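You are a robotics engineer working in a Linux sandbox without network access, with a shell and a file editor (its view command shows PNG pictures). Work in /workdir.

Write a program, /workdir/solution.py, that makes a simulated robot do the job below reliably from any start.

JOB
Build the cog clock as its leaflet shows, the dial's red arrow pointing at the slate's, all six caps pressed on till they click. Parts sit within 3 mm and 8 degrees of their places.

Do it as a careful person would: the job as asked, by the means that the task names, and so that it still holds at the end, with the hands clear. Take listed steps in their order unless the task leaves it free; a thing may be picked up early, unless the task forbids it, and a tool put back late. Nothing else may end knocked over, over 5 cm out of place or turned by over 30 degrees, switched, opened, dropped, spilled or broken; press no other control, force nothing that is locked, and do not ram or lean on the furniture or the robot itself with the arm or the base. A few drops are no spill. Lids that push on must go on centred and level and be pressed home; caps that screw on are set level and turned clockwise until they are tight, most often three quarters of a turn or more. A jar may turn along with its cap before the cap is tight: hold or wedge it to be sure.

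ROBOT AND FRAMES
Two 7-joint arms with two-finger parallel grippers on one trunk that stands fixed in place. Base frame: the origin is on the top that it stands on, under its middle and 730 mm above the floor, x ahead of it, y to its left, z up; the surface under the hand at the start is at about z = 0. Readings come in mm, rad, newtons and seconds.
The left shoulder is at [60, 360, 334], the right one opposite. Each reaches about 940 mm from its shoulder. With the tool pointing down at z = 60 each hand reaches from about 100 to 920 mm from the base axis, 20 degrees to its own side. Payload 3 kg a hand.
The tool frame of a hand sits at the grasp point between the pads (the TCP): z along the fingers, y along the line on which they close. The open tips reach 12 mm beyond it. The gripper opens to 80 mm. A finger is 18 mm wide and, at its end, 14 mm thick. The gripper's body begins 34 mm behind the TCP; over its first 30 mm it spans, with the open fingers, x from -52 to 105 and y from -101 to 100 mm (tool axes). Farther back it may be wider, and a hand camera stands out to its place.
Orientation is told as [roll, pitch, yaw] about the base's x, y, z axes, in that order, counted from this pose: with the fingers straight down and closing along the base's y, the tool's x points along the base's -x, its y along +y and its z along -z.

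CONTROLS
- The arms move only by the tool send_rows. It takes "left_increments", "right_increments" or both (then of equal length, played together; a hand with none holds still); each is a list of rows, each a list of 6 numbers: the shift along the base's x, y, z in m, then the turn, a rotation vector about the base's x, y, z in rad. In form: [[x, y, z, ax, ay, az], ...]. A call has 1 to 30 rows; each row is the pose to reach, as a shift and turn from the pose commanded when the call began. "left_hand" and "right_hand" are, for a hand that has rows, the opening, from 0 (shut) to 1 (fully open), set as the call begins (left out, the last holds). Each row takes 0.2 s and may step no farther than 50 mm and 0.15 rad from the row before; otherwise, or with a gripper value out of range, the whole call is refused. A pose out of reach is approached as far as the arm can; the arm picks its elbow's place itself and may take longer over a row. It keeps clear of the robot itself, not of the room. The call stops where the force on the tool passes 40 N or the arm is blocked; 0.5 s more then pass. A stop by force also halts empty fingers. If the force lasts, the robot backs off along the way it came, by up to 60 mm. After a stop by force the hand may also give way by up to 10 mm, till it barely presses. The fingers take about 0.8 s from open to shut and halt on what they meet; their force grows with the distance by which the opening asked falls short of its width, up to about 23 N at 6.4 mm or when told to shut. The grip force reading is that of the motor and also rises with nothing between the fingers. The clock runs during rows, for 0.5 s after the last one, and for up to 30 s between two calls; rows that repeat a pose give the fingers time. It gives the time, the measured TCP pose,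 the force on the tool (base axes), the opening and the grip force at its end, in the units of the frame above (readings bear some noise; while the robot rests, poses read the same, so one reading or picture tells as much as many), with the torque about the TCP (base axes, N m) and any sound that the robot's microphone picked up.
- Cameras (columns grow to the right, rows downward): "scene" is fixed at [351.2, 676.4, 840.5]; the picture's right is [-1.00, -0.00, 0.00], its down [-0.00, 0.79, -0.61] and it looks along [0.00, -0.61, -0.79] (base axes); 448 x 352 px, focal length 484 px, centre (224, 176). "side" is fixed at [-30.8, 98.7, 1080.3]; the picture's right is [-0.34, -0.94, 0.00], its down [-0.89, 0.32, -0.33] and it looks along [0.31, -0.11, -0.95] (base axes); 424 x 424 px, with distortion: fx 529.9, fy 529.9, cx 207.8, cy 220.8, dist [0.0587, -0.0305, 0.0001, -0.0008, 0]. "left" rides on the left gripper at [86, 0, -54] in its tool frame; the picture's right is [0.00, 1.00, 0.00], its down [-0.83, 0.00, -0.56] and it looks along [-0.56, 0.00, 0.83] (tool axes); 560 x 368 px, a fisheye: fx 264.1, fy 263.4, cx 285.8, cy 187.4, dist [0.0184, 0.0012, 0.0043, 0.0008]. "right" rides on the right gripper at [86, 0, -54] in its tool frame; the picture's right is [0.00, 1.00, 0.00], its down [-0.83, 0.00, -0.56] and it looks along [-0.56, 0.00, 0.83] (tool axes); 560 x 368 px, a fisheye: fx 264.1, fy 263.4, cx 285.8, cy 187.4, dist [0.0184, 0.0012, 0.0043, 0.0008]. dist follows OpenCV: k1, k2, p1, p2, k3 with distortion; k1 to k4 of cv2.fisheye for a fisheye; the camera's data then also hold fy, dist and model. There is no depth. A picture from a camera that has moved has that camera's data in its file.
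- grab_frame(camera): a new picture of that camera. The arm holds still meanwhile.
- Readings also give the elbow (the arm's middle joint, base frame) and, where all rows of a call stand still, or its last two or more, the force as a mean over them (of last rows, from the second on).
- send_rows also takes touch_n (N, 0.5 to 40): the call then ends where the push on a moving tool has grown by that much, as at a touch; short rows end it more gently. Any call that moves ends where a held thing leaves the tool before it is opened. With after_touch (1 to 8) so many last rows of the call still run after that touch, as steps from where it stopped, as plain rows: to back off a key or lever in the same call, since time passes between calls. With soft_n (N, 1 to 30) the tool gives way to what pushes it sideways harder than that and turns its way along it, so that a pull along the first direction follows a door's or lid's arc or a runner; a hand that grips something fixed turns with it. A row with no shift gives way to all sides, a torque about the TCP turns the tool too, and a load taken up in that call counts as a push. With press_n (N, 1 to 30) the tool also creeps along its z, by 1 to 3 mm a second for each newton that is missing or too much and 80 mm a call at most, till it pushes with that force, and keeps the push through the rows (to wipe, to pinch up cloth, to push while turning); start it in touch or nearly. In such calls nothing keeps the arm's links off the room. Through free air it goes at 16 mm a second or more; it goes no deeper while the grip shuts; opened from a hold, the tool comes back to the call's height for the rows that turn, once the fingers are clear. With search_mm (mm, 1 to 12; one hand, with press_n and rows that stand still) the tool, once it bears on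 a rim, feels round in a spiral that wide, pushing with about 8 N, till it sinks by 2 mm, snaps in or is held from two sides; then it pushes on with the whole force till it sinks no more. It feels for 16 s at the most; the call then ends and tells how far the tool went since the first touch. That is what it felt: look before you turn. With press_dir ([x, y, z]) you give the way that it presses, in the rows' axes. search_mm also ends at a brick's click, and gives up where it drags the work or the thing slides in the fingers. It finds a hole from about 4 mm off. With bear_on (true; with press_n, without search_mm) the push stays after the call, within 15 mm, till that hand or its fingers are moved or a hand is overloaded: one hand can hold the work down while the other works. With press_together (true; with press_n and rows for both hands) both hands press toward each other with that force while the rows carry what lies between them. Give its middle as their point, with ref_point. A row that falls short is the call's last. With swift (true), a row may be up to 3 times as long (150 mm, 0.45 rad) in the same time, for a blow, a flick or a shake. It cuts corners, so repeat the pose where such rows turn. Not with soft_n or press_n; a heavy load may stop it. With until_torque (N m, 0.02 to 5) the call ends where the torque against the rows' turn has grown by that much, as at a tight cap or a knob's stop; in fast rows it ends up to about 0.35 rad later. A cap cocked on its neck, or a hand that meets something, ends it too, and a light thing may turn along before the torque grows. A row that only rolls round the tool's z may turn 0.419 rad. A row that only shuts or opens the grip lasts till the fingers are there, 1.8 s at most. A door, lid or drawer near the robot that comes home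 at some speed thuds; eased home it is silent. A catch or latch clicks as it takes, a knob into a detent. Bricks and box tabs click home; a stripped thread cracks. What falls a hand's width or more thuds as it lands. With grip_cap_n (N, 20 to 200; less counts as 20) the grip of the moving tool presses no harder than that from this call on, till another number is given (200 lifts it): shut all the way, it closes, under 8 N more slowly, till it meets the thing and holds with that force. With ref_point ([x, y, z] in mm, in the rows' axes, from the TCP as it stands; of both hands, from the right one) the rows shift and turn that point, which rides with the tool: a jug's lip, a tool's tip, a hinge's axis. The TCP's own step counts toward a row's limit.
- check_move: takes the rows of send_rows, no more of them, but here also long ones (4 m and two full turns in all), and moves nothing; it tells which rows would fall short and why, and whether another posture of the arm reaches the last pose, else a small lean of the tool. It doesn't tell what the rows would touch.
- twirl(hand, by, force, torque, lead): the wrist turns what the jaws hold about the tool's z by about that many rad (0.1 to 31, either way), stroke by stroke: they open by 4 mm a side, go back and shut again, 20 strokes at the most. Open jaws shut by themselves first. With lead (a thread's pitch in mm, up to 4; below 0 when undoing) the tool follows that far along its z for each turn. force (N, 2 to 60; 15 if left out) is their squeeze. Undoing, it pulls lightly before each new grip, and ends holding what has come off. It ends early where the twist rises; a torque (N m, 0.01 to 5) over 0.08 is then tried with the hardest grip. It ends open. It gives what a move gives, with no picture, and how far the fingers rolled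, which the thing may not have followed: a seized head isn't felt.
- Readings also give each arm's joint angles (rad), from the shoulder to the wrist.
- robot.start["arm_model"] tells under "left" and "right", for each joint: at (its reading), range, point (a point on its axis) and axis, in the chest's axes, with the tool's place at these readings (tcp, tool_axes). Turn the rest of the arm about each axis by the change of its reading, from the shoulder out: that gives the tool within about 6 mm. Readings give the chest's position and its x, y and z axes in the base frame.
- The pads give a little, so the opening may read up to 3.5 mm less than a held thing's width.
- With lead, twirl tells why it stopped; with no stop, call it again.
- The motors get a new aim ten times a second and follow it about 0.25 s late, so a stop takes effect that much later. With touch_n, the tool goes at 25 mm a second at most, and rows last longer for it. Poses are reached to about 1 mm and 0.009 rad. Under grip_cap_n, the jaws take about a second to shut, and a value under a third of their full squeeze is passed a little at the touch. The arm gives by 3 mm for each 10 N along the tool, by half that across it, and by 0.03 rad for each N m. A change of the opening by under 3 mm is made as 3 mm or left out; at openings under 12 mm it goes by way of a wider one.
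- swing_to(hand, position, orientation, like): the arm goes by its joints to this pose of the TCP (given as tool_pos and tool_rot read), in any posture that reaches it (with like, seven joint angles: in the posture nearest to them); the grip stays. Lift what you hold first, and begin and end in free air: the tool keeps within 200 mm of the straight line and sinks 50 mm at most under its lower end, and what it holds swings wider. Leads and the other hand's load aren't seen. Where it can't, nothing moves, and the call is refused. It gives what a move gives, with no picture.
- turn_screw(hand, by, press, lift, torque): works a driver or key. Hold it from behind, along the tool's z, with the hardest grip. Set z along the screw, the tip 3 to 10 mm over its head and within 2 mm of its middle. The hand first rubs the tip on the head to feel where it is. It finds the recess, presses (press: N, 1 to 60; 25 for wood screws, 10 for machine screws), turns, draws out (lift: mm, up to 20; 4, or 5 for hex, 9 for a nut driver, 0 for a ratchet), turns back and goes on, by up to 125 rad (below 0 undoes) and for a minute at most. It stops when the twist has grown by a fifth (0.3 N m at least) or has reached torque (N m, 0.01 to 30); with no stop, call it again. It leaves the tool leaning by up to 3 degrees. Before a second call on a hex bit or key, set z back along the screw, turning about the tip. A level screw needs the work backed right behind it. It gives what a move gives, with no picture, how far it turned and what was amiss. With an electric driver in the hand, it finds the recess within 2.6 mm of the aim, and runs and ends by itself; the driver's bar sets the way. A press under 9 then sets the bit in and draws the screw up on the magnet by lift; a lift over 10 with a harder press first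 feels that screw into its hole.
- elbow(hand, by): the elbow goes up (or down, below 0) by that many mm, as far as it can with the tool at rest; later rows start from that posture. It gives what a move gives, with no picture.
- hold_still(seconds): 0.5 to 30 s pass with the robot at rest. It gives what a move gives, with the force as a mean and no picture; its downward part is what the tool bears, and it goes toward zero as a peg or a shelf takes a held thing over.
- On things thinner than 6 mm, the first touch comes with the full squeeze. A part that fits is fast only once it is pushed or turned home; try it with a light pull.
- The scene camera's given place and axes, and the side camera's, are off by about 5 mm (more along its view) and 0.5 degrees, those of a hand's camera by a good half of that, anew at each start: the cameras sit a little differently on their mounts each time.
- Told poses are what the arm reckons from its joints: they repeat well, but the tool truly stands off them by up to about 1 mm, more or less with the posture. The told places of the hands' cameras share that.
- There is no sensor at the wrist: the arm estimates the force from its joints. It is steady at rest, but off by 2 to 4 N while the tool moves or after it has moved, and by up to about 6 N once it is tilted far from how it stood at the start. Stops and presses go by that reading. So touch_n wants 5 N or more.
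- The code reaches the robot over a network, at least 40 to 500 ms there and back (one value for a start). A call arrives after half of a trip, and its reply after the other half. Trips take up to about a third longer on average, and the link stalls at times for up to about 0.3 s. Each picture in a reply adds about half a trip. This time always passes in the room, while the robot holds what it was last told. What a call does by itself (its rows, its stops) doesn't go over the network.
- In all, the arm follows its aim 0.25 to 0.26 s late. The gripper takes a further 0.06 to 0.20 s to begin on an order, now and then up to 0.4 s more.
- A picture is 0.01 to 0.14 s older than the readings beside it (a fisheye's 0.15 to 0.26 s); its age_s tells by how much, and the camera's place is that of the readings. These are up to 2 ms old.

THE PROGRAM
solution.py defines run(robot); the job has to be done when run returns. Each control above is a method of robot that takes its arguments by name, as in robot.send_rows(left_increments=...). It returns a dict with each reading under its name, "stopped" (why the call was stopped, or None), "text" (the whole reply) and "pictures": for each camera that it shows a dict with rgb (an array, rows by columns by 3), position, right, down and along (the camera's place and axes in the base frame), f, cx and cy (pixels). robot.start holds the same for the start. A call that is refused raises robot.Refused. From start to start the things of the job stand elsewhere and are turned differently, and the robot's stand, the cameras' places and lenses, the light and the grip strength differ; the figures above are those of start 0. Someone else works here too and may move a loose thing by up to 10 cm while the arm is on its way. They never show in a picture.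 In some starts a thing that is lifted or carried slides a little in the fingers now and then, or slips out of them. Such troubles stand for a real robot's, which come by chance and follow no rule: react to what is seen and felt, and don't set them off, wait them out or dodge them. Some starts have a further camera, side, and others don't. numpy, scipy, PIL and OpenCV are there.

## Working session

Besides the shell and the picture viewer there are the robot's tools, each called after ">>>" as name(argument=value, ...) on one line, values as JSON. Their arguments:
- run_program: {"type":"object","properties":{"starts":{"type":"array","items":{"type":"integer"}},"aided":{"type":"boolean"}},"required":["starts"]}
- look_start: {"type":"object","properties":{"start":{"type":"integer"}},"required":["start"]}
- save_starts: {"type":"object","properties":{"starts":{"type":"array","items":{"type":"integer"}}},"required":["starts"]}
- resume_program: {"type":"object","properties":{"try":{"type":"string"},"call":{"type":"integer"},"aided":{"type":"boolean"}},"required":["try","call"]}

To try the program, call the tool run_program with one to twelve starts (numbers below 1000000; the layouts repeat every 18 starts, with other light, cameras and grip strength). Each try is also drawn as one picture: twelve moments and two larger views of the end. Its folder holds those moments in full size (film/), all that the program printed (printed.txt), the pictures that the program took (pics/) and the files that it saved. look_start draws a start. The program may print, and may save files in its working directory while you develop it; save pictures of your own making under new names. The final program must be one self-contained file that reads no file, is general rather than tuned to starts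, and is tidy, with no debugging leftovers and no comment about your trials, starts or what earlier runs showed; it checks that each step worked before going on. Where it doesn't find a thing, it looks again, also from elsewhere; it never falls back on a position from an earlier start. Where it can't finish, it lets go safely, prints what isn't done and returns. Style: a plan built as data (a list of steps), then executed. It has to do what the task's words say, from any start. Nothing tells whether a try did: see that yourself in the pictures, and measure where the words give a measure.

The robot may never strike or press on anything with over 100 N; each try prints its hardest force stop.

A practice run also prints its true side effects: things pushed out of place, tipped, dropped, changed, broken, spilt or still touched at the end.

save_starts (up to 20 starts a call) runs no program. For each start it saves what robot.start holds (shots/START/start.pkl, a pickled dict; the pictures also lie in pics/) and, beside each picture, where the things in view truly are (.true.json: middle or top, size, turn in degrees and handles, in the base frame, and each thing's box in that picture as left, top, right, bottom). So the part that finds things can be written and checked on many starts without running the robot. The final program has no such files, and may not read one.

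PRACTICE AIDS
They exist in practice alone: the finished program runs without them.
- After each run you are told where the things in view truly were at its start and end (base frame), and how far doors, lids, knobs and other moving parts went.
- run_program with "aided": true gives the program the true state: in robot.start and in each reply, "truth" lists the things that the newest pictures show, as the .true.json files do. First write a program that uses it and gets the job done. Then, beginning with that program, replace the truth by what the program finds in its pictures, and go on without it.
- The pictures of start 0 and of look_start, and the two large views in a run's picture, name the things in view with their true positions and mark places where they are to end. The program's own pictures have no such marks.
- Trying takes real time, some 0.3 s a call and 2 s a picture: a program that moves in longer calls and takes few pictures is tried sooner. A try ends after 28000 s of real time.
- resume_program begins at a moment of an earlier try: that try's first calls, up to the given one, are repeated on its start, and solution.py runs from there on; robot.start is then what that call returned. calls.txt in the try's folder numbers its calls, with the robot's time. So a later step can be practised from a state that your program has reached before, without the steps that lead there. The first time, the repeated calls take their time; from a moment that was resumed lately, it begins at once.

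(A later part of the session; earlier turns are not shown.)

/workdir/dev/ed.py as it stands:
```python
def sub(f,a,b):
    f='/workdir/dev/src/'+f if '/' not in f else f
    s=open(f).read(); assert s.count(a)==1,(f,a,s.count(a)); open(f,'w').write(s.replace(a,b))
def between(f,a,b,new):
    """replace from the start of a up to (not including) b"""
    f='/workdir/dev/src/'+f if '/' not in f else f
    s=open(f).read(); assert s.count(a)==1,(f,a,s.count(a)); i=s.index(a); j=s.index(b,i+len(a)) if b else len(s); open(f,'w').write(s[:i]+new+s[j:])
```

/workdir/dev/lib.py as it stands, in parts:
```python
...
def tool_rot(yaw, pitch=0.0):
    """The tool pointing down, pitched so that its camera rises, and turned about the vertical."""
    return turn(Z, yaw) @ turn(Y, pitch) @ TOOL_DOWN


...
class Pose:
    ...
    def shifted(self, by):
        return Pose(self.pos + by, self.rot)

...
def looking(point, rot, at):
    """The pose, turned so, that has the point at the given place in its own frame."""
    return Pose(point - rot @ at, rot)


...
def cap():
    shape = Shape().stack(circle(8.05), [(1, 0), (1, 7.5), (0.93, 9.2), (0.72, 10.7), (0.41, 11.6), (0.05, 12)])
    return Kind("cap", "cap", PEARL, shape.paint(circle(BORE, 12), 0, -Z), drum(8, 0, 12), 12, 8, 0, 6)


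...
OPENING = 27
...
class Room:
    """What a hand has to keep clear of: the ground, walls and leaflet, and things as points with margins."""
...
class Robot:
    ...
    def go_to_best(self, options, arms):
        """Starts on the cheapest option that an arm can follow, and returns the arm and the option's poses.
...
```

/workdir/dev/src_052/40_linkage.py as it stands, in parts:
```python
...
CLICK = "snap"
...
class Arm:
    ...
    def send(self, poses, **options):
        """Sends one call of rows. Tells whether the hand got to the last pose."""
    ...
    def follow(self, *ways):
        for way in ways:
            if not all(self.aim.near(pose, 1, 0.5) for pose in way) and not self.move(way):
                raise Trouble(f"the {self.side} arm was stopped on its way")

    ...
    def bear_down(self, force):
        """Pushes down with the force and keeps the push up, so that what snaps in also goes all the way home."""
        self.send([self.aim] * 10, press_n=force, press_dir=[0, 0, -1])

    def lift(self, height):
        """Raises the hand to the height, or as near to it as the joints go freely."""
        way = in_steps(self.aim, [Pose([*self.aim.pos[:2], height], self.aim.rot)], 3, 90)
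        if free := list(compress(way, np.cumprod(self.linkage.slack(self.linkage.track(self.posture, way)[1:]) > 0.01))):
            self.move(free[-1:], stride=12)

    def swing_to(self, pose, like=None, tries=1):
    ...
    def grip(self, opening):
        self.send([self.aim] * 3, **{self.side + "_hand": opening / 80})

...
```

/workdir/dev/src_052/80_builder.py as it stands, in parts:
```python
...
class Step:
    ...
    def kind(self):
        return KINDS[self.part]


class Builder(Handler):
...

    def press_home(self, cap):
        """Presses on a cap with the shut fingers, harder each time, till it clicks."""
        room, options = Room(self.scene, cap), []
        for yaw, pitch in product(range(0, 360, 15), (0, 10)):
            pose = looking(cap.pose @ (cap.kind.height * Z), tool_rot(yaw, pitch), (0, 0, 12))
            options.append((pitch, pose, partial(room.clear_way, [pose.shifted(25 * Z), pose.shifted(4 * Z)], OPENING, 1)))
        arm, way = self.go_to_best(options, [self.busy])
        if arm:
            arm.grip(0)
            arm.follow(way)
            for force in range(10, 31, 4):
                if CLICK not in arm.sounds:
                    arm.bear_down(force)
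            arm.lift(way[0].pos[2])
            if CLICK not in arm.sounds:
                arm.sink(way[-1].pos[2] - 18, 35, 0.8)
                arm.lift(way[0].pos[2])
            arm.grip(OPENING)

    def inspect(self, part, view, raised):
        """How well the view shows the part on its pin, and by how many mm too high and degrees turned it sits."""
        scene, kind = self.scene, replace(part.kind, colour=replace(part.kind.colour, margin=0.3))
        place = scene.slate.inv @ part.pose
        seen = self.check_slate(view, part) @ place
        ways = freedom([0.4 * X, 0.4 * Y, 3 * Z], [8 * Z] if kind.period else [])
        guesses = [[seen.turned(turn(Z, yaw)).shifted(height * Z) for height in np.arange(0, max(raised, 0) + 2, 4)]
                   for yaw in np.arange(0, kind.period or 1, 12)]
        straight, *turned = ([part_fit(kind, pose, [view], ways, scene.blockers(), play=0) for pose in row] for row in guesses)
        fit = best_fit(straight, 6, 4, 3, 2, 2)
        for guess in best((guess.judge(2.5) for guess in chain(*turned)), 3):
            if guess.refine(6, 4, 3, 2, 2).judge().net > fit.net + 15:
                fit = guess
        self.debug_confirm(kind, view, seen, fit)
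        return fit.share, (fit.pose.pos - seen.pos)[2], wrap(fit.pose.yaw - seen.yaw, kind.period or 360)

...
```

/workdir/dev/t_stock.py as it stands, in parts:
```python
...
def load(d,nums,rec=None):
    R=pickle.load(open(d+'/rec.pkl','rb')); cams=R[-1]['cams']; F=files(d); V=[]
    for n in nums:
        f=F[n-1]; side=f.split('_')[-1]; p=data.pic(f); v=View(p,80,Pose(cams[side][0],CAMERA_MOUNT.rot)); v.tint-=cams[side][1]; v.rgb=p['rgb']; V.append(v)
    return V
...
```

>>> resume_program(try="052_start790", call=572)

```text
start 790: the program ran to its end; ended at 751 s after 2 calls; force stops 0; side effects: clock cap1 is still touched; picture: runs/055_start790/film.png
truly, at the start (base frame, mm): slate plaque middle [365.0, 0.0, 52.0], turned -90.0 degrees; big brass wheel middle [525.0, 315.0, 17.0], turned 86.0 degrees; copper wheel middle [397.0, 298.0, 18.0], turned -34.0 degrees; short spacer middle [306.0, 165.0, 17.0], turned -23.0 degrees; big steel wheel middle [475.0, -289.0, 18.0], turned -5.0 degrees; teal wheel middle [437.0, -179.0, 18.0], turned 147.0 degrees; short spacer middle [152.0, 198.0, 5.0], turned -173.0 degrees; small brass wheel middle [333.0, 223.0, 18.0], turned -90.0 degrees; middle spacer middle [141.0, 233.0, 10.0], turned 43.0 degrees; tall spacer middle [176.0, 337.0, 15.0], turned 57.0 degrees; clock dial middle [328.0, -332.0, 18.0], turned 129.0 degrees; hour hand middle [118.0, -21.0, 5.0], turned 128.0 degrees; minute hand middle [99.0, -118.0, 5.0], turned 168.0 degrees; pearl cap middle [203.0, 186.0, 18.0], turned -170.0 degrees; pearl cap middle [173.0, -138.0, 6.0], turned 169.0 degrees; pearl cap middle [237.0, 220.0, 18.0], turned -90.0 degrees
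truly, at the end (base frame, mm): slate plaque middle [364.0, -2.0, 52.0], turned -90.0 degrees; big brass wheel middle [394.0, 62.0, 30.0], turned 30.0 degrees; copper wheel middle [340.0, 74.0, 40.0], turned -91.0 degrees; short spacer middle [340.0, 74.0, 29.0], turned -22.0 degrees; big steel wheel middle [330.0, -64.0, 30.0], turned -162.0 degrees; teal wheel middle [381.0, -80.0, 40.0], turned 92.0 degrees; short spacer middle [381.0, -80.0, 29.0], turned -174.0 degrees; small brass wheel middle [416.0, -52.0, 50.0], turned -91.0 degrees; middle spacer middle [416.0, -52.0, 34.0], turned 42.0 degrees; tall spacer middle [364.0, -2.0, 39.0], turned 71.0 degrees; clock dial middle [328.0, -332.0, 18.0], turned 129.0 degrees; hour hand middle [118.0, -21.0, 5.0], turned 128.0 degrees; minute hand middle [99.0, -118.0, 5.0], turned 168.0 degrees; pearl cap middle [203.0, 186.0, 18.0], turned -170.0 degrees; pearl cap middle [330.0, -64.0, 42.0], turned -180.0 degrees; pearl cap middle [237.0, 220.0, 18.0], turned -90.0 degrees
set [330.7, -64.8, 66.0] F [-0.5, -0.7, -1.8]  
[-0.003, 0.002, 0.523] [0.689, 0.201, 0.117, 2.707, -0.108, 0.239, 0.384]
12 [331.1, -64.8, 60.6] F [-2.9, -2.3, 10.1]  ['heard: snap']
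```

```bash
cd /workdir && sed 's/@@/0,8.5,0/' /tmp/press_t.py > solution.py
```

```text
(no output)
```

>>> resume_program(try="052_start790", call=572)

```text
start 790: the program ran to its end; ended at 769 s after 9 calls; force stops 0; side effects: clock cap1 is still touched; picture: runs/056_start790/film.png
truly, at the start (base frame, mm): slate plaque middle [365.0, 0.0, 52.0], turned -90.0 degrees; big brass wheel middle [525.0, 315.0, 17.0], turned 86.0 degrees; copper wheel middle [397.0, 298.0, 18.0], turned -34.0 degrees; short spacer middle [306.0, 165.0, 17.0], turned -23.0 degrees; big steel wheel middle [475.0, -289.0, 18.0], turned -5.0 degrees; teal wheel middle [437.0, -179.0, 18.0], turned 147.0 degrees; short spacer middle [152.0, 198.0, 5.0], turned -173.0 degrees; small brass wheel middle [333.0, 223.0, 18.0], turned -90.0 degrees; middle spacer middle [141.0, 233.0, 10.0], turned 43.0 degrees; tall spacer middle [176.0, 337.0, 15.0], turned 57.0 degrees; clock dial middle [328.0, -332.0, 18.0], turned 129.0 degrees; hour hand middle [118.0, -21.0, 5.0], turned 128.0 degrees; minute hand middle [99.0, -118.0, 5.0], turned 168.0 degrees; pearl cap middle [203.0, 186.0, 18.0], turned -170.0 degrees; pearl cap middle [173.0, -138.0, 6.0], turned 169.0 degrees; pearl cap middle [237.0, 220.0, 18.0], turned -90.0 degrees
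truly, at the end (base frame, mm): slate plaque middle [365.0, -1.0, 52.0], turned -90.0 degrees; big brass wheel middle [394.0, 62.0, 30.0], turned 30.0 degrees; copper wheel middle [340.0, 74.0, 40.0], turned -91.0 degrees; short spacer middle [340.0, 74.0, 29.0], turned -22.0 degrees; big steel wheel middle [331.0, -64.0, 30.0], turned -161.0 degrees; teal wheel middle [382.0, -80.0, 40.0], turned 92.0 degrees; short spacer middle [382.0, -79.0, 29.0], turned -174.0 degrees; small brass wheel middle [417.0, -52.0, 50.0], turned -91.0 degrees; middle spacer middle [416.0, -51.0, 34.0], turned 42.0 degrees; tall spacer middle [365.0, -2.0, 39.0], turned 71.0 degrees; clock dial middle [328.0, -332.0, 18.0], turned 129.0 degrees; hour hand middle [118.0, -21.0, 5.0], turned 128.0 degrees; minute hand middle [99.0, -118.0, 5.0], turned 168.0 degrees; pearl cap middle [203.0, 186.0, 18.0], turned -170.0 degrees; pearl cap middle [331.0, -63.0, 42.0], turned -180.0 degrees; pearl cap middle [237.0, 220.0, 18.0], turned -90.0 degrees
set [325.0, -68.0, 66.7] F [0.4, -0.3, -1.4]  
[0.002, 0.174, 0.524] [0.627, 0.213, 0.185, 2.623, 0.024, 0.476, 0.262]
12 [326.0, -67.6, 62.6] F [-4.5, -1.0, 12.1]  
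14 [325.9, -67.6, 62.6] F [-3.0, -0.7, 13.8]  
16 [326.5, -67.1, 62.1] F [-2.9, -0.3, 16.0]  
18 [326.3, -66.9, 62.2] F [-4.5, -1.9, 19.9]  
20 [326.4, -66.9, 62.2] F [-4.4, -1.7, 19.8]  
22 [326.4, -66.8, 62.2] F [-4.5, -1.9, 20.1]  
24 [326.4, -66.7, 62.2] F [-5.5, -2.8, 23.0]  
26 [326.0, -67.5, 61.2] F [-6.2, -3.0, 25.7]  ['heard: snap']
```

```bash
cd /workdir && cp /tmp/final_052.py solution.py; cat dev/pics.py; ls runs/052_start896/pics | grep png | tr '\n' ' '; echo; python - <<'EOF'
import json,glob
for f in sorted(glob.glob('/workdir/runs/052_start896/pics/*.json'))[:1]:
    print(open(f).read()[:600])
EOF
grep -n grab_frame runs/052_start896/calls.txt | awk '{print $1,$2}' | cut -d: -f2 | tr '\n' ';'
```

```text
import sys,cv2,numpy as np,glob
# pics.py dir n n n ... : contact sheet of the program's pictures (rotated so that the fingers are at the top)
d=sys.argv[1]; ims=[]
for n in sys.argv[2:]:
    f=sorted((f for f in glob.glob(f'{d}/pics/*.png') if '/000_' not in f),key=lambda f:int(f.split('/')[-1].split('_')[0]))[int(n)-1]; im=cv2.imread(f); im=(255*(im/255.)**0.75).astype(np.uint8)
    cv2.putText(im,f.split('/')[-1],(4,16),0,0.5,(0,255,255),1,cv2.LINE_AA); ims.append(im)
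c=min(3,len(ims))
while len(ims)%c: ims.append(ims[0]*0)
cv2.imwrite('/workdir/view/a.png',np.vstack([np.hstack(ims[i:i+c]) for i in range(0,len(ims),c)]))
000_left.png 000_right.png 000_scene.png 000_side.png 009_left.png 013_left.png 016_left.png 020_left.png 028_right.png 032_right.png 035_right.png 039_right.png 042_right.png 050_right.png 058_right.png 063_right.png 079_right.png 088_right.png 1000_left.png 1009_left.png 1017_left.png 101_left.png 1024_left.png 1059_left.png 1073_left.png 1080_left.png 108_left.png 1092_right.png 1095_right.png 1106_left.png 1112_left.png 1117_left.png 1121_left.png 1132_right.png 1138_right.png 113_left.png 1143_right.png 1147_right.png 1151_right.png 1156_right.png 1161_right.png 1171_left.png 1176_left.png 1182_left.png 118_left.png 1190_left.png 129_right.png 135_right.png 141_right.png 145_right.png 149_right.png 155_right.png 160_right.png 171_left.png 177_left.png 189_right.png 197_right.png 206_right.png 215_right.png 222_right.png 231_right.png 253_left.png 259_left.png 265_left.png 269_left.png 279_right.png 286_right.png 291_right.png 295_right.png 299_right.png 306_right.png 311_right.png 321_left.png 327_left.png 338_right.png 346_right.png 359_left.png 369_left.png 380_left.png 388_left.png 396_left.png 404_left.png 414_left.png 422_left.png 430_left.png 438_left.png 453_right.png 470_left.png 478_left.png 492_right.png 510_left.png 517_left.png 525_left.png 532_left.png 565_left.png 572_left.png 587_right.png 604_left.png 612_left.png 619_left.png 626_left.png 658_left.png 665_left.png 680_right.png 696_left.png 702_left.png 707_left.png 711_left.png 722_right.png 728_right.png 733_right.png 737_right.png 741_right.png 747_right.png 752_right.png 764_left.png 770_left.png 776_left.png 783_left.png 797_right.png 823_left.png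 830_left.png 839_left.png 848_left.png 855_left.png 864_left.png 873_left.png 880_left.png 893_right.png 902_right.png 922_right.png 929_right.png 937_right.png 946_right.png 956_right.png 964_right.png 971_right.png 983_left.png 986_left.png 990_left.png 
{"position": [500.2, -44.3, 319.1], "right": [0.0003, 1.0, -0.002], "down": [0.8265, 0.0009, 0.5629], "along": [0.5629, -0.0018, -0.8265], "f": 264.1, "cx": 285.8, "cy": 187.4, "fy": 263.4, "dist": [0.0184, 0.0012, 0.0043, 0.0008], "model": "fisheye", "age_s": 0.185}
8 10.6;11 13.6;14 16.9;17 19.8;24 30.5;27 33.7;30 36.5;33 39.4;36 42.5;42 53.1;49 61.3;53 67.9;66 84.8;73 93.2;84 128.8;90 132.9;95 135.9;99 138.2;109 148.1;115 152.4;120 155.4;124 157.6;128 160.3;133 165.8;138 170.1;148 181.0;153 185.1;164 201.4;171 209.9;179 222.8;187 232.1;194 240.5;202 253.3;222 279.9;228 284.1;233 287.1;237 289.4;247 299.1;253 304.1;258 307.9;262 310.1;266 312.9;272 320.3;277 324.7;287 335.5;292 339.7;303 353.8;310 360.1;323 377.5;332 391.8;342 408.0;350 416.7;357 423.3;365 433.9;374 445.2;382 458.9;390 467.5;397 473.9;411 493.8;428 515.5;435 522.0;449 541.8;466 563.5;473 570.0;480 583.9;487 591.0;519 624.5;526 631.5;540 655.1;557 676.6;564 683.2;571 697.1;578 704.2;609 735.6;616 742.7;630 766.0;646 785.9;652 790.2;657 793.2;661 795.5;671 805.2;677 809.5;682 812.5;686 814.7;690 817.4;696 824.5;701 828.8;712 840.7;718 847.4;724 857.2;731 863.7;745 883.4;770 922.1;777 928.5;785 938.6;794 949.8;801 960.3;810 978.4;818 987.3;825 995.5;838 1013.9;847 1027.8;866 1056.7;873 1065.0;881 1075.1;890 1087.4;899 1102.9;907 1111.5;914 1118.4;926 1134.1;929 1136.5;933 1143.5;942 1159.4;951 1175.4;959 1184.7;966 1191.5;1001 1216.2;1014 1232.5;1021 1239.2;1033 1252.1;1036 1254.5;1047 1268.6;1053 1272.7;1058 1275.7;1062 1277.9;1072 1288.4;1078 1292.7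;1083 1295.7;1087 1297.9;1091 1300.7;1096 1306.1;1101 1310.4;1111 1322.2;1116 1326.3;1122 1336.7;1130 1343.6;
```

View /workdir/runs/052_start896/film.png

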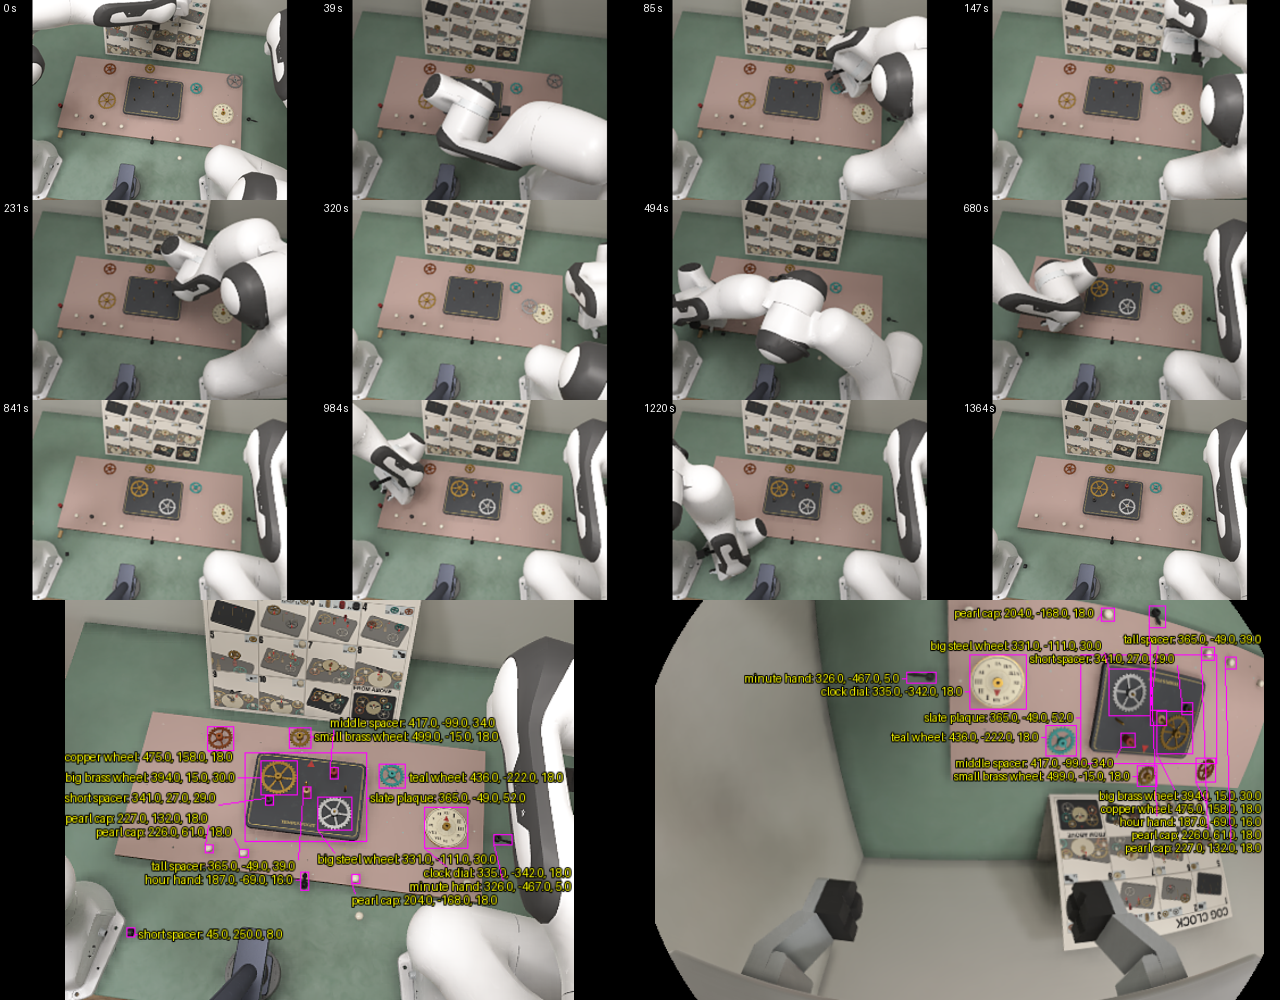

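```bash
cd /workdir && ls runs/052_start896/film; python - <<'EOF'
import glob,json,cv2,numpy as np
fs=sorted((f for f in glob.glob('runs/052_start896/pics/*.png') if '/000_' not in f),key=lambda f:int(f.split('/')[-1].split('_')[0]))
# crops around given world points in all pictures that see them
def proj(c,p):
    d=np.array(p)-c['position']; x,y,z=d@np.array(c['right']),d@np.array(c['down']),d@np.array(c['along'])
    th=np.arctan2(np.hypot(x,y),z); k=c['dist']; r=th*(1+k[0]*th**2+k[1]*th**4+k[2]*th**6+k[3]*th**8); n=np.hypot(x,y)+1e-9
    return c['cx']+c['f']*r*x/n,c['cy']+c['fy']*r*y/n,th
tiles=[]
for i,f in enumerate(fs):
    if not 50<=i+1<=96: continue
    c=json.load(open(f[:-3]+'json')); im=cv2.imread(f); im=(255*(im/255.)**0.75).astype(np.uint8)
    xs,ys=np.meshgrid(np.arange(260,0,-1.6),np.arange(370,130,-1.6),indexing='ij')
    P=np.dstack([xs,ys,0*xs+8]); d=P-c['position']; x,y,z=d@np.array(c['right']),d@np.array(c['down']),d@np.array(c['along'])
    th=np.arctan2(np.hypot(x,y),z); k=c['dist']; r=th*(1+k[0]*th**2+k[1]*th**4+k[2]*th**6+k[3]*th**8); n=np.hypot(x,y)+1e-9
    t=cv2.remap(im,np.float32(c['cx']+c['f']*r*x/n),np.float32(c['cy']+c['fy']*r*y/n),cv2.INTER_LINEAR)
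    if (t.sum(2)>0).mean()<0.5: continue
    cv2.putText(t,f"{i+1} {f.split('/')[-1][:-4]}",(2,12),0,0.4,(0,255,255),1,cv2.LINE_AA); tiles.append(t)
while len(tiles)%8: tiles.append(tiles[0]*0)
cv2.imwrite('view/a.png',np.vstack([np.hstack(tiles[i:i+8]) for i in range(0,len(tiles),8)]))
EOF
```

```text
00_0s.png
01_39s.png
02_85s.png
03_147s.png
04_231s.png
05_320s.png
06_494s.png
07_680s.png
08_841s.png
09_984s.png
10_1220s.png
11_1364s.png
```

View /workdir/view/a.png

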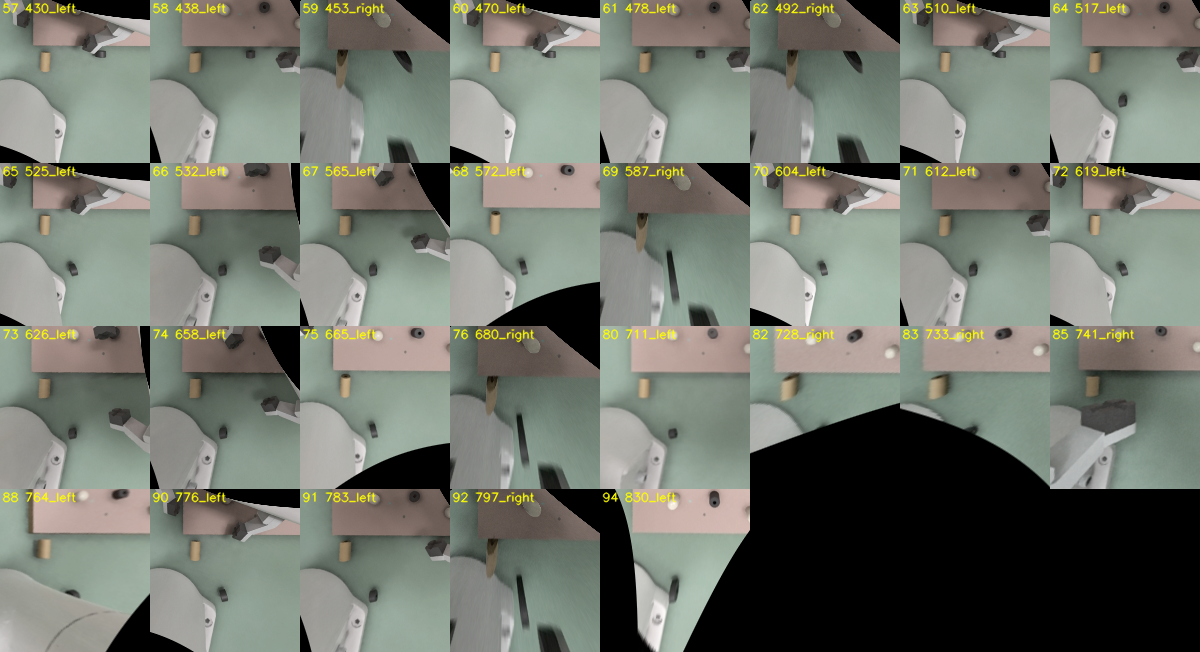

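```bash
cd /workdir && cat > /tmp/e.py <<'EOF'
from ed import *
between('80_builder.py','    def press_home(self, cap):','    def inspect(','''    def press_home(self, cap):
        """Presses on a cap with the shut fingers, harder each time, till it clicks. Under a leaning hand a cap binds."""
        room, options = Room(self.scene, cap), []
        for yaw, (cost, pitch) in product(range(0, 360, 15), [(0, 0), (150, 5), (200, 10)]):
            pose = looking(cap.pose @ (cap.kind.height * Z), tool_rot(yaw, pitch), (0, 0, 12))
            options.append((cost, pose, partial(room.clear_way, [pose.shifted(25 * Z), pose.shifted(4 * Z)], OPENING, 1)))
        arm, way = self.go_to_best(options, self.arms)
        if arm:
            arm.grip(0)
            arm.follow(way)
            for force in range(10, 39, 4):
                if CLICK not in arm.sounds:
                    arm.bear_down(force)
            arm.lift(way[0].pos[2] + 8)
            arm.grip(OPENING)

''')
sub('40_linkage.py','''        """Pushes down with the force and keeps the push up, so that what snaps in also goes all the way home."""
        self.send([self.aim] * 10, press_n=force, press_dir=[0, 0, -1])
''','''        """Pushes down with the force and keeps the push up, so that what snaps in also goes all the way home.

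        Past the most that the robot meters, the hand is sent a little deeper instead.
        """
        if force <= 30:
            self.send([self.aim] * 10, press_n=force, press_dir=[0, 0, -1])
        else:
            self.send([self.aim.shifted(-0.9 * Z)] * 10)
''')
EOF
PYTHONPATH=/workdir/dev python /tmp/e.py && sed -n '/def press_home/,/def inspect/p' dev/src/80_builder.py && python dev/build.py dev/dbg.py && python dev/pics.py runs/052_start896 26 27 28 29 30 31 32 33 34
```

```text
    def press_home(self, cap):
        """Presses on a cap with the shut fingers, harder each time, till it clicks. Under a leaning hand a cap binds."""
        room, options = Room(self.scene, cap), []
        for yaw, (cost, pitch) in product(range(0, 360, 15), [(0, 0), (150, 5), (200, 10)]):
            pose = looking(cap.pose @ (cap.kind.height * Z), tool_rot(yaw, pitch), (0, 0, 12))
            options.append((cost, pose, partial(room.clear_way, [pose.shifted(25 * Z), pose.shifted(4 * Z)], OPENING, 1)))
        arm, way = self.go_to_best(options, self.arms)
        if arm:
            arm.grip(0)
            arm.follow(way)
            for force in range(10, 39, 4):
                if CLICK not in arm.sounds:
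                    arm.bear_down(force)
            arm.lift(way[0].pos[2] + 8)
            arm.grip(OPENING)

    def inspect(self, part, view, raised):
```

View /workdir/view/a.png

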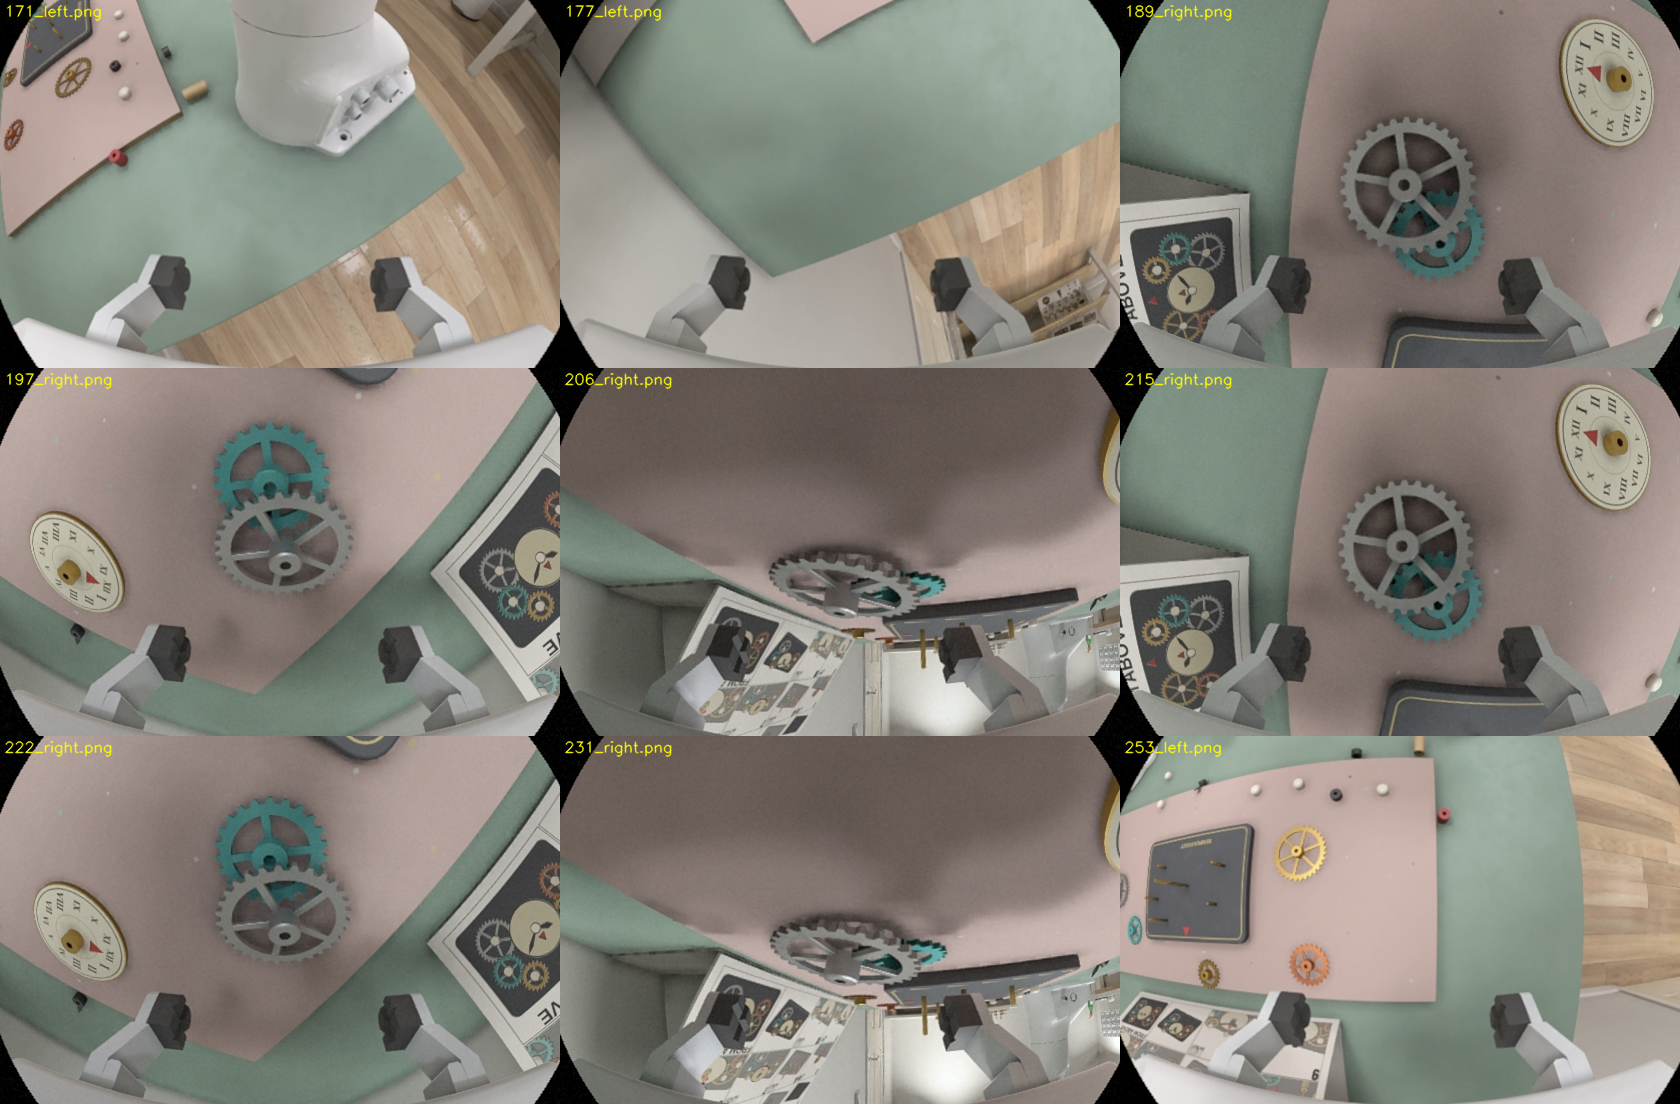

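>>> run_program(starts=[896,790])

```text
start 896: the program ran to its end; ended at 1100 s after 909 calls; force stops 0; side effects: none; picture: runs/057_start896/film.png
truly, at the start (base frame, mm): slate plaque middle [365.0, -50.0, 52.0], turned -90.0 degrees; big brass wheel middle [329.0, 142.0, 18.0], turned 49.0 degrees; copper wheel middle [475.0, 158.0, 18.0], turned 64.0 degrees; short spacer middle [251.0, 189.0, 17.0], turned -179.0 degrees; big steel wheel middle [489.0, -385.0, 18.0], turned 74.0 degrees; teal wheel middle [433.0, -224.0, 18.0], turned 37.0 degrees; short spacer middle [177.0, 210.0, 8.0], turned -88.0 degrees; small brass wheel middle [499.0, -15.0, 18.0], turned 72.0 degrees; middle spacer middle [282.0, 330.0, 10.0], turned -108.0 degrees; tall spacer middle [164.0, 300.0, 8.0], turned 88.0 degrees; clock dial middle [335.0, -342.0, 18.0], turned -90.0 degrees; hour hand middle [187.0, -69.0, 16.0], turned -89.0 degrees; minute hand middle [326.0, -467.0, 5.0], turned 172.0 degrees; pearl cap middle [226.0, 61.0, 18.0], turned 10.0 degrees; pearl cap middle [204.0, -168.0, 18.0], turned 23.0 degrees; pearl cap middle [227.0, 132.0, 18.0], turned -58.0 degrees
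truly, at the end (base frame, mm): slate plaque middle [365.0, -50.0, 52.0], turned -90.0 degrees; big brass wheel middle [394.0, 14.0, 30.0], turned 90.0 degrees; copper wheel middle [475.0, 158.0, 18.0], turned 64.0 degrees; short spacer middle [251.0, 189.0, 17.0], turned -179.0 degrees; big steel wheel middle [331.0, -112.0, 30.0], turned 54.0 degrees; teal wheel middle [433.0, -224.0, 18.0], turned 37.0 degrees; short spacer middle [177.0, 210.0, 8.0], turned -88.0 degrees; small brass wheel middle [499.0, -15.0, 18.0], turned 72.0 degrees; middle spacer middle [282.0, 330.0, 10.0], turned -108.0 degrees; tall spacer middle [164.0, 300.0, 8.0], turned 88.0 degrees; clock dial middle [335.0, -342.0, 18.0], turned -90.0 degrees; hour hand middle [187.0, -69.0, 16.0], turned -89.0 degrees; minute hand middle [326.0, -467.0, 5.0], turned 172.0 degrees; pearl cap middle [226.0, 61.0, 18.0], turned 10.0 degrees; pearl cap middle [204.0, -168.0, 18.0], turned 23.0 degrees; pearl cap middle [227.0, 132.0, 18.0], turned -58.0 degrees
tall spacer: the fingers met something on their way to the tall spacer
tall spacer: the fingers met something on their way to the tall spacer
tall spacer: the fingers met something on their way to the tall spacer
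tall spacer: the fingers met something on their way to the tall spacer
tall spacer: the fingers met something on their way to the tall spacer
tall spacer: the fingers met something on their way to the tall spacer
tall spacer: the fingers met something on their way to the tall spacer
tall spacer: the fingers met something on their way to the tall spacer
tall spacer: the fingers met something on their way to the tall spacer
Stopping: the tall spacer could not be put on the centre pin.
Not done: the tall spacer on the centre pin.
Not done: the middle spacer on the upper right pin.
Not done: the short spacer on the left pin.
Not done: the short spacer on the right pin.
Not done: the teal wheel on the right pin.
Not done: the copper wheel on the left pin.
Not done: the small brass wheel on the upper right pin.
Not done: the cap on the lower right pin.
Not done: the cap on the upper left pin.
Not done: the cap on the left pin.
Not done: the cap on the right pin.
Not done: the cap on the upper right pin.
Not done: the dial on the centre pin.
Not done: the hour hand on the centre pin.
Not done: the minute hand on the centre pin.
Not done: the cap on the centre pin.

start 790: the program ran to its end; ended at 1317 s after 998 calls; force stops 1, the hardest at 40 N; side effects: none; picture: runs/057_start790/film.png
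truly, at the start (base frame, mm): slate plaque middle [365.0, 0.0, 52.0], turned -90.0 degrees; big brass wheel middle [525.0, 315.0, 17.0], turned 86.0 degrees; copper wheel middle [397.0, 298.0, 18.0], turned -34.0 degrees; short spacer middle [306.0, 165.0, 17.0], turned -23.0 degrees; big steel wheel middle [475.0, -289.0, 18.0], turned -5.0 degrees; teal wheel middle [437.0, -179.0, 18.0], turned 147.0 degrees; short spacer middle [152.0, 198.0, 5.0], turned -173.0 degrees; small brass wheel middle [333.0, 223.0, 18.0], turned -90.0 degrees; middle spacer middle [141.0, 233.0, 10.0], turned 43.0 degrees; tall spacer middle [176.0, 337.0, 15.0], turned 57.0 degrees; clock dial middle [328.0, -332.0, 18.0], turned 129.0 degrees; hour hand middle [118.0, -21.0, 5.0], turned 128.0 degrees; minute hand middle [99.0, -118.0, 5.0], turned 168.0 degrees; pearl cap middle [203.0, 186.0, 18.0], turned -170.0 degrees; pearl cap middle [173.0, -138.0, 6.0], turned 169.0 degrees; pearl cap middle [237.0, 220.0, 18.0], turned -90.0 degrees
truly, at the end (base frame, mm): slate plaque middle [365.0, -3.0, 52.0], turned -90.0 degrees; big brass wheel middle [395.0, 61.0, 30.0], turned 29.0 degrees; copper wheel middle [341.0, 73.0, 40.0], turned -89.0 degrees; short spacer middle [341.0, 72.0, 29.0], turned -23.0 degrees; big steel wheel middle [331.0, -66.0, 30.0], turned -162.0 degrees; teal wheel middle [382.0, -82.0, 40.0], turned 91.0 degrees; short spacer middle [382.0, -82.0, 29.0], turned 167.0 degrees; small brass wheel middle [417.0, -54.0, 50.0], turned -91.0 degrees; middle spacer middle [417.0, -54.0, 34.0], turned 40.0 degrees; tall spacer middle [365.0, -4.0, 39.0], turned 72.0 degrees; clock dial middle [365.0, -3.0, 60.0], turned -90.0 degrees; hour hand middle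 [371.0, 5.0, 71.0], turned -34.0 degrees; minute hand middle [373.0, -18.0, 80.0], turned -150.0 degrees; pearl cap middle [382.0, -81.0, 52.0], turned -170.0 degrees; pearl cap middle [331.0, -65.0, 42.0], turned -150.0 degrees; pearl cap middle [341.0, 73.0, 52.0], turned -90.0 degrees
The clock is built.
```

```bash
cd /workdir && sed -n '/STEP.*tall/,$p' runs/057_start896/log.txt | cut -c1-230 | head -70; echo; grep -n "stop\|force on\|press_n" runs/057_start790/log.txt | cut -c1-250
```

```text
STEP 117 tall spacer centre t 151 cpu 15
 examine 132 p21 [162.1, 301.6, 5.0] 10 -> ('tall spacer', [164.4, 300.6, 8.0], 'tilt 90') 1s
 take 132 tall spacer 0 None  0s
  TROUBLE the fingers met something on their way to the tall spacer
 examine 170 p24 [164.4, 300.6, 8.0] 10 -> ('tall spacer', [164.3, 300.7, 8.0], 'tilt 90') 1s
 take 170 tall spacer 0 None  0s
  TROUBLE the fingers met something on their way to the tall spacer
 examine 208 p27 [164.3, 300.7, 8.0] 10 -> ('tall spacer', [164.3, 300.8, 8.0], 'tilt 90') 1s
 take 208 tall spacer 0 None  0s
 take 208 tall spacer 270 None  3s
 take 208 tall spacer 1633 None  4s
 push 208 tall spacer [164.3, 300.8, 8.0] False 0s
 examine 222 p29 [166.6, 322.5, 10.6] 14 -> None 6s
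 take 222 tall spacer 0 None  0s
  # 229 check (row 30: the arm would meet the robot's body; short by 10.0 mm and 0.0 rad; no clear postu
  # 231 check (row 30: the arm would meet the robot's body; short by 9.0 mm and 0.0 rad; no clear postur
 take 232 tall spacer 450 None  3s
  # 233 check (row 29: the arm would meet the robot's body; short by 4.0 mm and 0.0 rad; no clear postur
  # 235 check (row 30: the arm would meet the robot's body; short by 9.0 mm and 0.0 rad; no clear postur
  # 237 check (row 30: the arm would meet the robot's body; short by 9.0 mm and 0.0 rad; no clear postur
  # 239 check (row 30: the arm would meet the robot's body; short by 13.0 mm and 0.0 rad; no clear postu
  # 241 check (row 29: the arm would meet the robot's body; short by 6.0 mm and 0.0 rad; no clear postur
  # 243 check (row 30: the arm would meet the robot's body; short by 12.0 mm and 0.0 rad; no clear postu
  # 245 check (row 29: the arm would meet the robot's body; short by 7.0 mm and 0.0 rad; no clear postur
 take 246 tall spacer 2159 None  5s
 push 246 tall spacer [164.3, 300.8, 8.0] False 0s
 examine 262 p31 [163.5, 255.5, 10.5] 14 -> None 5s
 take 262 tall spacer 0 None  0s
  TROUBLE the fingers met something on their way to the tall spacer
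 examine 300 p34 [164.3, 300.8, 8.0] 10 -> ('tall spacer', [164.1, 300.7, 8.0], 'tilt 90') 1s
 take 300 tall spacer 0 None  0s
 take 300 tall spacer 270 None  3s
 take 300 tall spacer 1652 None  4s
 push 300 tall spacer [164.1, 300.7, 8.0] False 0s
 examine 314 p36 [166.2, 322.1, 10.1] 14 -> None 6s
 take 314 tall spacer 0 None  0s
  # 321 check (row 30: the arm would meet the robot's body; short by 12.0 mm and 0.0 rad; no clear postu
  # 323 check (row 29: the arm would meet the robot's body; short by 6.0 mm and 0.0 rad; no clear postur
 take 324 tall spacer 450 None  3s
  # 325 check (row 30: the arm would meet the robot's body; short by 11.0 mm and 0.0 rad; no clear postu
  # 327 check (row 29: the arm would meet the robot's body; short by 6.0 mm and 0.0 rad; no clear postur
  # 329 check (row 30: the arm would meet the robot's body; short by 10.0 mm and 0.0 rad; no clear postu
  # 331 check (row 29: the arm would meet the robot's body; short by 5.0 mm and 0.0 rad; no clear postur
  # 333 check (row 29: the arm would meet the robot's body; short by 9.0 mm and 0.0 rad; no clear postur
  # 335 check (row 29: the arm would meet the robot's body; short by 5.0 mm and 0.0 rad; no clear postur
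  # 337 check (row 29: the arm would meet the robot's body; short by 10.0 mm and 0.0 rad; no clear postu
 take 338 tall spacer 2202 None  5s
 push 338 tall spacer [164.1, 300.7, 8.0] False 0s
 examine 354 p38 [162.9, 255.2, 9.8] 14 -> None 5s
 take 354 tall spacer 0 None  0s
  TROUBLE the fingers met something on their way to the tall spacer
 stock 454 20 slate [364.3, -48.9, 24.0] -90.1
 examine 467 p54 [163.5, 301.9, 5.0] 10 -> ('tall spacer', [164.3, 300.6, 8.0], 'tilt 90') 1s
 take 467 tall spacer 0 None  0s
  TROUBLE the fingers met something on their way to the tall spacer
 examine 505 p57 [164.3, 300.6, 8.0] 10 -> ('tall spacer', [164.4, 300.7, 8.0], 'tilt 90') 1s
 take 505 tall spacer 0 None  0s
 take 505 tall spacer 270 None  3s
 take 505 tall spacer 1633 None  4s
 push 505 tall spacer [164.4, 300.7, 8.0] False 0s
 examine 519 p59 [166.5, 322.4, 10.8] 14 -> None 6s
 take 519 tall spacer 0 None  0s
  # 526 check (row 30: the arm would meet the robot's body; short by 10.0 mm and 0.0 rad; no clear postu
  # 528 check (row 30: the arm would meet the robot's body; short by 9.0 mm and 0.0 rad; no clear postur
 take 529 tall spacer 450 None  3s
  # 530 check (row 29: the arm would meet the robot's body; short by 4.0 mm and 0.0 rad; no clear postur
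  # 532 check (row 30: the arm would meet the robot's body; short by 9.0 mm and 0.0 rad; no clear postur
  # 534 check (row 30: the arm would meet the robot's body; short by 9.0 mm and 0.0 rad; no clear postur
  # 536 check (row 30: the arm would meet the robot's body; short by 13.0 mm and 0.0 rad; no clear postu
  # 538 check (row 29: the arm would meet the robot's body; short by 6.0 mm and 0.0 rad; no clear postur

108:  # 573 send_rows {'press_n': 18} [330.3, -64.0, 60.9] F [-0.8, -0.1, 0.5] w 3.0 the force on the tool passed its limit at 40 N (the readings are from after the stop) ['heard: snap']
118:  # 628 send_rows {'press_n': 18} [395.5, 61.2, 60.0] F [-3.9, 2.4, 17.6] w 0.0  ['heard: snap']
131:  # 685 send_rows {'press_n': 18} [342.6, 72.8, 70.2] F [-2.1, 2.2, 18.1] w 0.0  ['heard: snap']
142:  # 738 send_rows {'press_n': 10} [382.4, -82.6, 70.7] F [-4.0, -1.1, 8.6] w 0.0  ['heard: snap']
154:  # 794 send_rows {'press_n': 18} [418.3, -54.2, 80.4] F [-3.4, 4.0, 18.3] w 0.0  ['heard: snap']
193:  # 990 send_rows {'press_n': 18} [366.2, -4.9, 108.4] F [-0.7, 2.8, 17.5] w 0.0  ['heard: snap']
```

```bash
cd /workdir && sed -n 132,172p runs/057_start896/calls.txt | tr '\n' ';'; cat > solution.py <<'EOF'
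def run(robot):
    print(robot.start['text'])
EOF
```

```text
132 166.2 s grab_frame;133 169.8 s check_move;134 171.3 s send_rows;135 173.0 s swing_to;136 173.1 s check_move;137 174.9 s swing_to;138 176.7 s swing_to;139 176.9 s check_move;140 177.1 s check_move;141 181.7 s swing_to;142 181.8 s check_move;143 183.7 s send_rows;144 184.7 s send_rows;145 186.2 s send_rows;146 186.3 s grab_frame;147 187.5 s send_rows;148 189.5 s send_rows;149 190.6 s send_rows;150 191.6 s send_rows;151 192.9 s send_rows;152 194.8 s send_rows;153 195.0 s check_move;154 199.5 s swing_to;155 199.7 s check_move;156 201.6 s swing_to;157 203.4 s swing_to;158 203.6 s check_move;159 205.3 s swing_to;160 205.5 s check_move;161 207.1 s send_rows;162 208.2 s send_rows;163 208.3 s grab_frame;164 208.9 s check_move;165 210.5 s send_rows;166 212.1 s swing_to;167 212.2 s check_move;168 213.7 s send_rows;169 214.7 s send_rows;170 214.9 s grab_frame;171 218.5 s check_move;172 219.9 s send_rows;
```

>>> resume_program(try="057_start896", call=148)

```text
start 896: the program ran to its end; ended at 190 s after 0 calls; force stops 0; side effects: none; picture: runs/058_start896/film.png
truly, at the start (base frame, mm): slate plaque middle [365.0, -50.0, 52.0], turned -90.0 degrees; big brass wheel middle [329.0, 142.0, 18.0], turned 49.0 degrees; copper wheel middle [475.0, 158.0, 18.0], turned 64.0 degrees; short spacer middle [251.0, 189.0, 17.0], turned -179.0 degrees; big steel wheel middle [489.0, -385.0, 18.0], turned 74.0 degrees; teal wheel middle [433.0, -224.0, 18.0], turned 37.0 degrees; short spacer middle [177.0, 210.0, 8.0], turned -88.0 degrees; small brass wheel middle [499.0, -15.0, 18.0], turned 72.0 degrees; middle spacer middle [282.0, 330.0, 10.0], turned -108.0 degrees; tall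 spacer middle [164.0, 300.0, 8.0], turned 88.0 degrees; clock dial middle [335.0, -342.0, 18.0], turned -90.0 degrees; hour hand middle [187.0, -69.0, 16.0], turned -89.0 degrees; minute hand middle [326.0, -467.0, 5.0], turned 172.0 degrees; pearl cap middle [226.0, 61.0, 18.0], turned 10.0 degrees; pearl cap middle [204.0, -168.0, 18.0], turned 23.0 degrees; pearl cap middle [227.0, 132.0, 18.0], turned -58.0 degrees
truly, at the end (base frame, mm): slate plaque middle [365.0, -50.0, 52.0], turned -90.0 degrees; big brass wheel middle [394.0, 14.0, 30.0], turned 90.0 degrees; copper wheel middle [475.0, 158.0, 18.0], turned 64.0 degrees; short spacer middle [251.0, 189.0, 17.0], turned -179.0 degrees; big steel wheel middle [331.0, -112.0, 30.0], turned 54.0 degrees; teal wheel middle [433.0, -224.0, 18.0], turned 37.0 degrees; short spacer middle [177.0, 210.0, 8.0], turned -88.0 degrees; small brass wheel middle [499.0, -15.0, 18.0], turned 72.0 degrees; middle spacer middle [282.0, 330.0, 10.0], turned -108.0 degrees; tall spacer middle [164.0, 300.0, 8.0], turned 88.0 degrees; clock dial middle [335.0, -342.0, 18.0], turned -90.0 degrees; hour hand middle [187.0, -69.0, 16.0], turned -89.0 degrees; minute hand middle [326.0, -467.0, 5.0], turned 172.0 degrees; pearl cap middle [226.0, 61.0, 18.0], turned 10.0 degrees; pearl cap middle [204.0, -168.0, 18.0], turned 23.0 degrees; pearl cap middle [227.0, 132.0, 18.0], turned -58.0 degrees
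time: 189.5
left_tool_pos: [340.2, 390.0, 430.1]
left_tool_rot: [0.004, 0.002, -0.004]
left_contact_force: [0.6, 0.0, 0.8]
left_torque: [0.01, 0.1, -0.04]
left_gripper_width: 79.9
left_grasp_force: 0.0
left_joint angles: [-0.099, -0.901, -0.003, 2.576, -0.007, 1.468, -0.105]
left_elbow: [-136.0, 341.0, 594.9]
right_tool_pos: [170.5, 289.4, 27.4]
right_tool_rot: [-0.002, -0.523, 3.095]
right_contact_force: [-0.4, -1.3, -0.6]
right_torque: [-0.04, -0.2, -0.1]
right_gripper_width: 52.5
right_grasp_force: 0.1
right_joint angles: [1.264, 0.857, 0.04, 1.597, 0.618, 0.916, -2.243]
right_elbow: [145.1, -79.9, 479.1]
right hand out of reach, approached as far as the arm can: row 7 (row 7: the arm would meet the robot's body; short by 6.0 mm and 0.0 rad)
right joints allow a turn about the tool's z of: [0.0, -0.175]
chest position: [0.2, 0.1, 334.0]
chest axes: [[1.0, 0.0, 0.0], [0.0, 1.0, 0.0], [0.0, 0.0, 1.0]]
```

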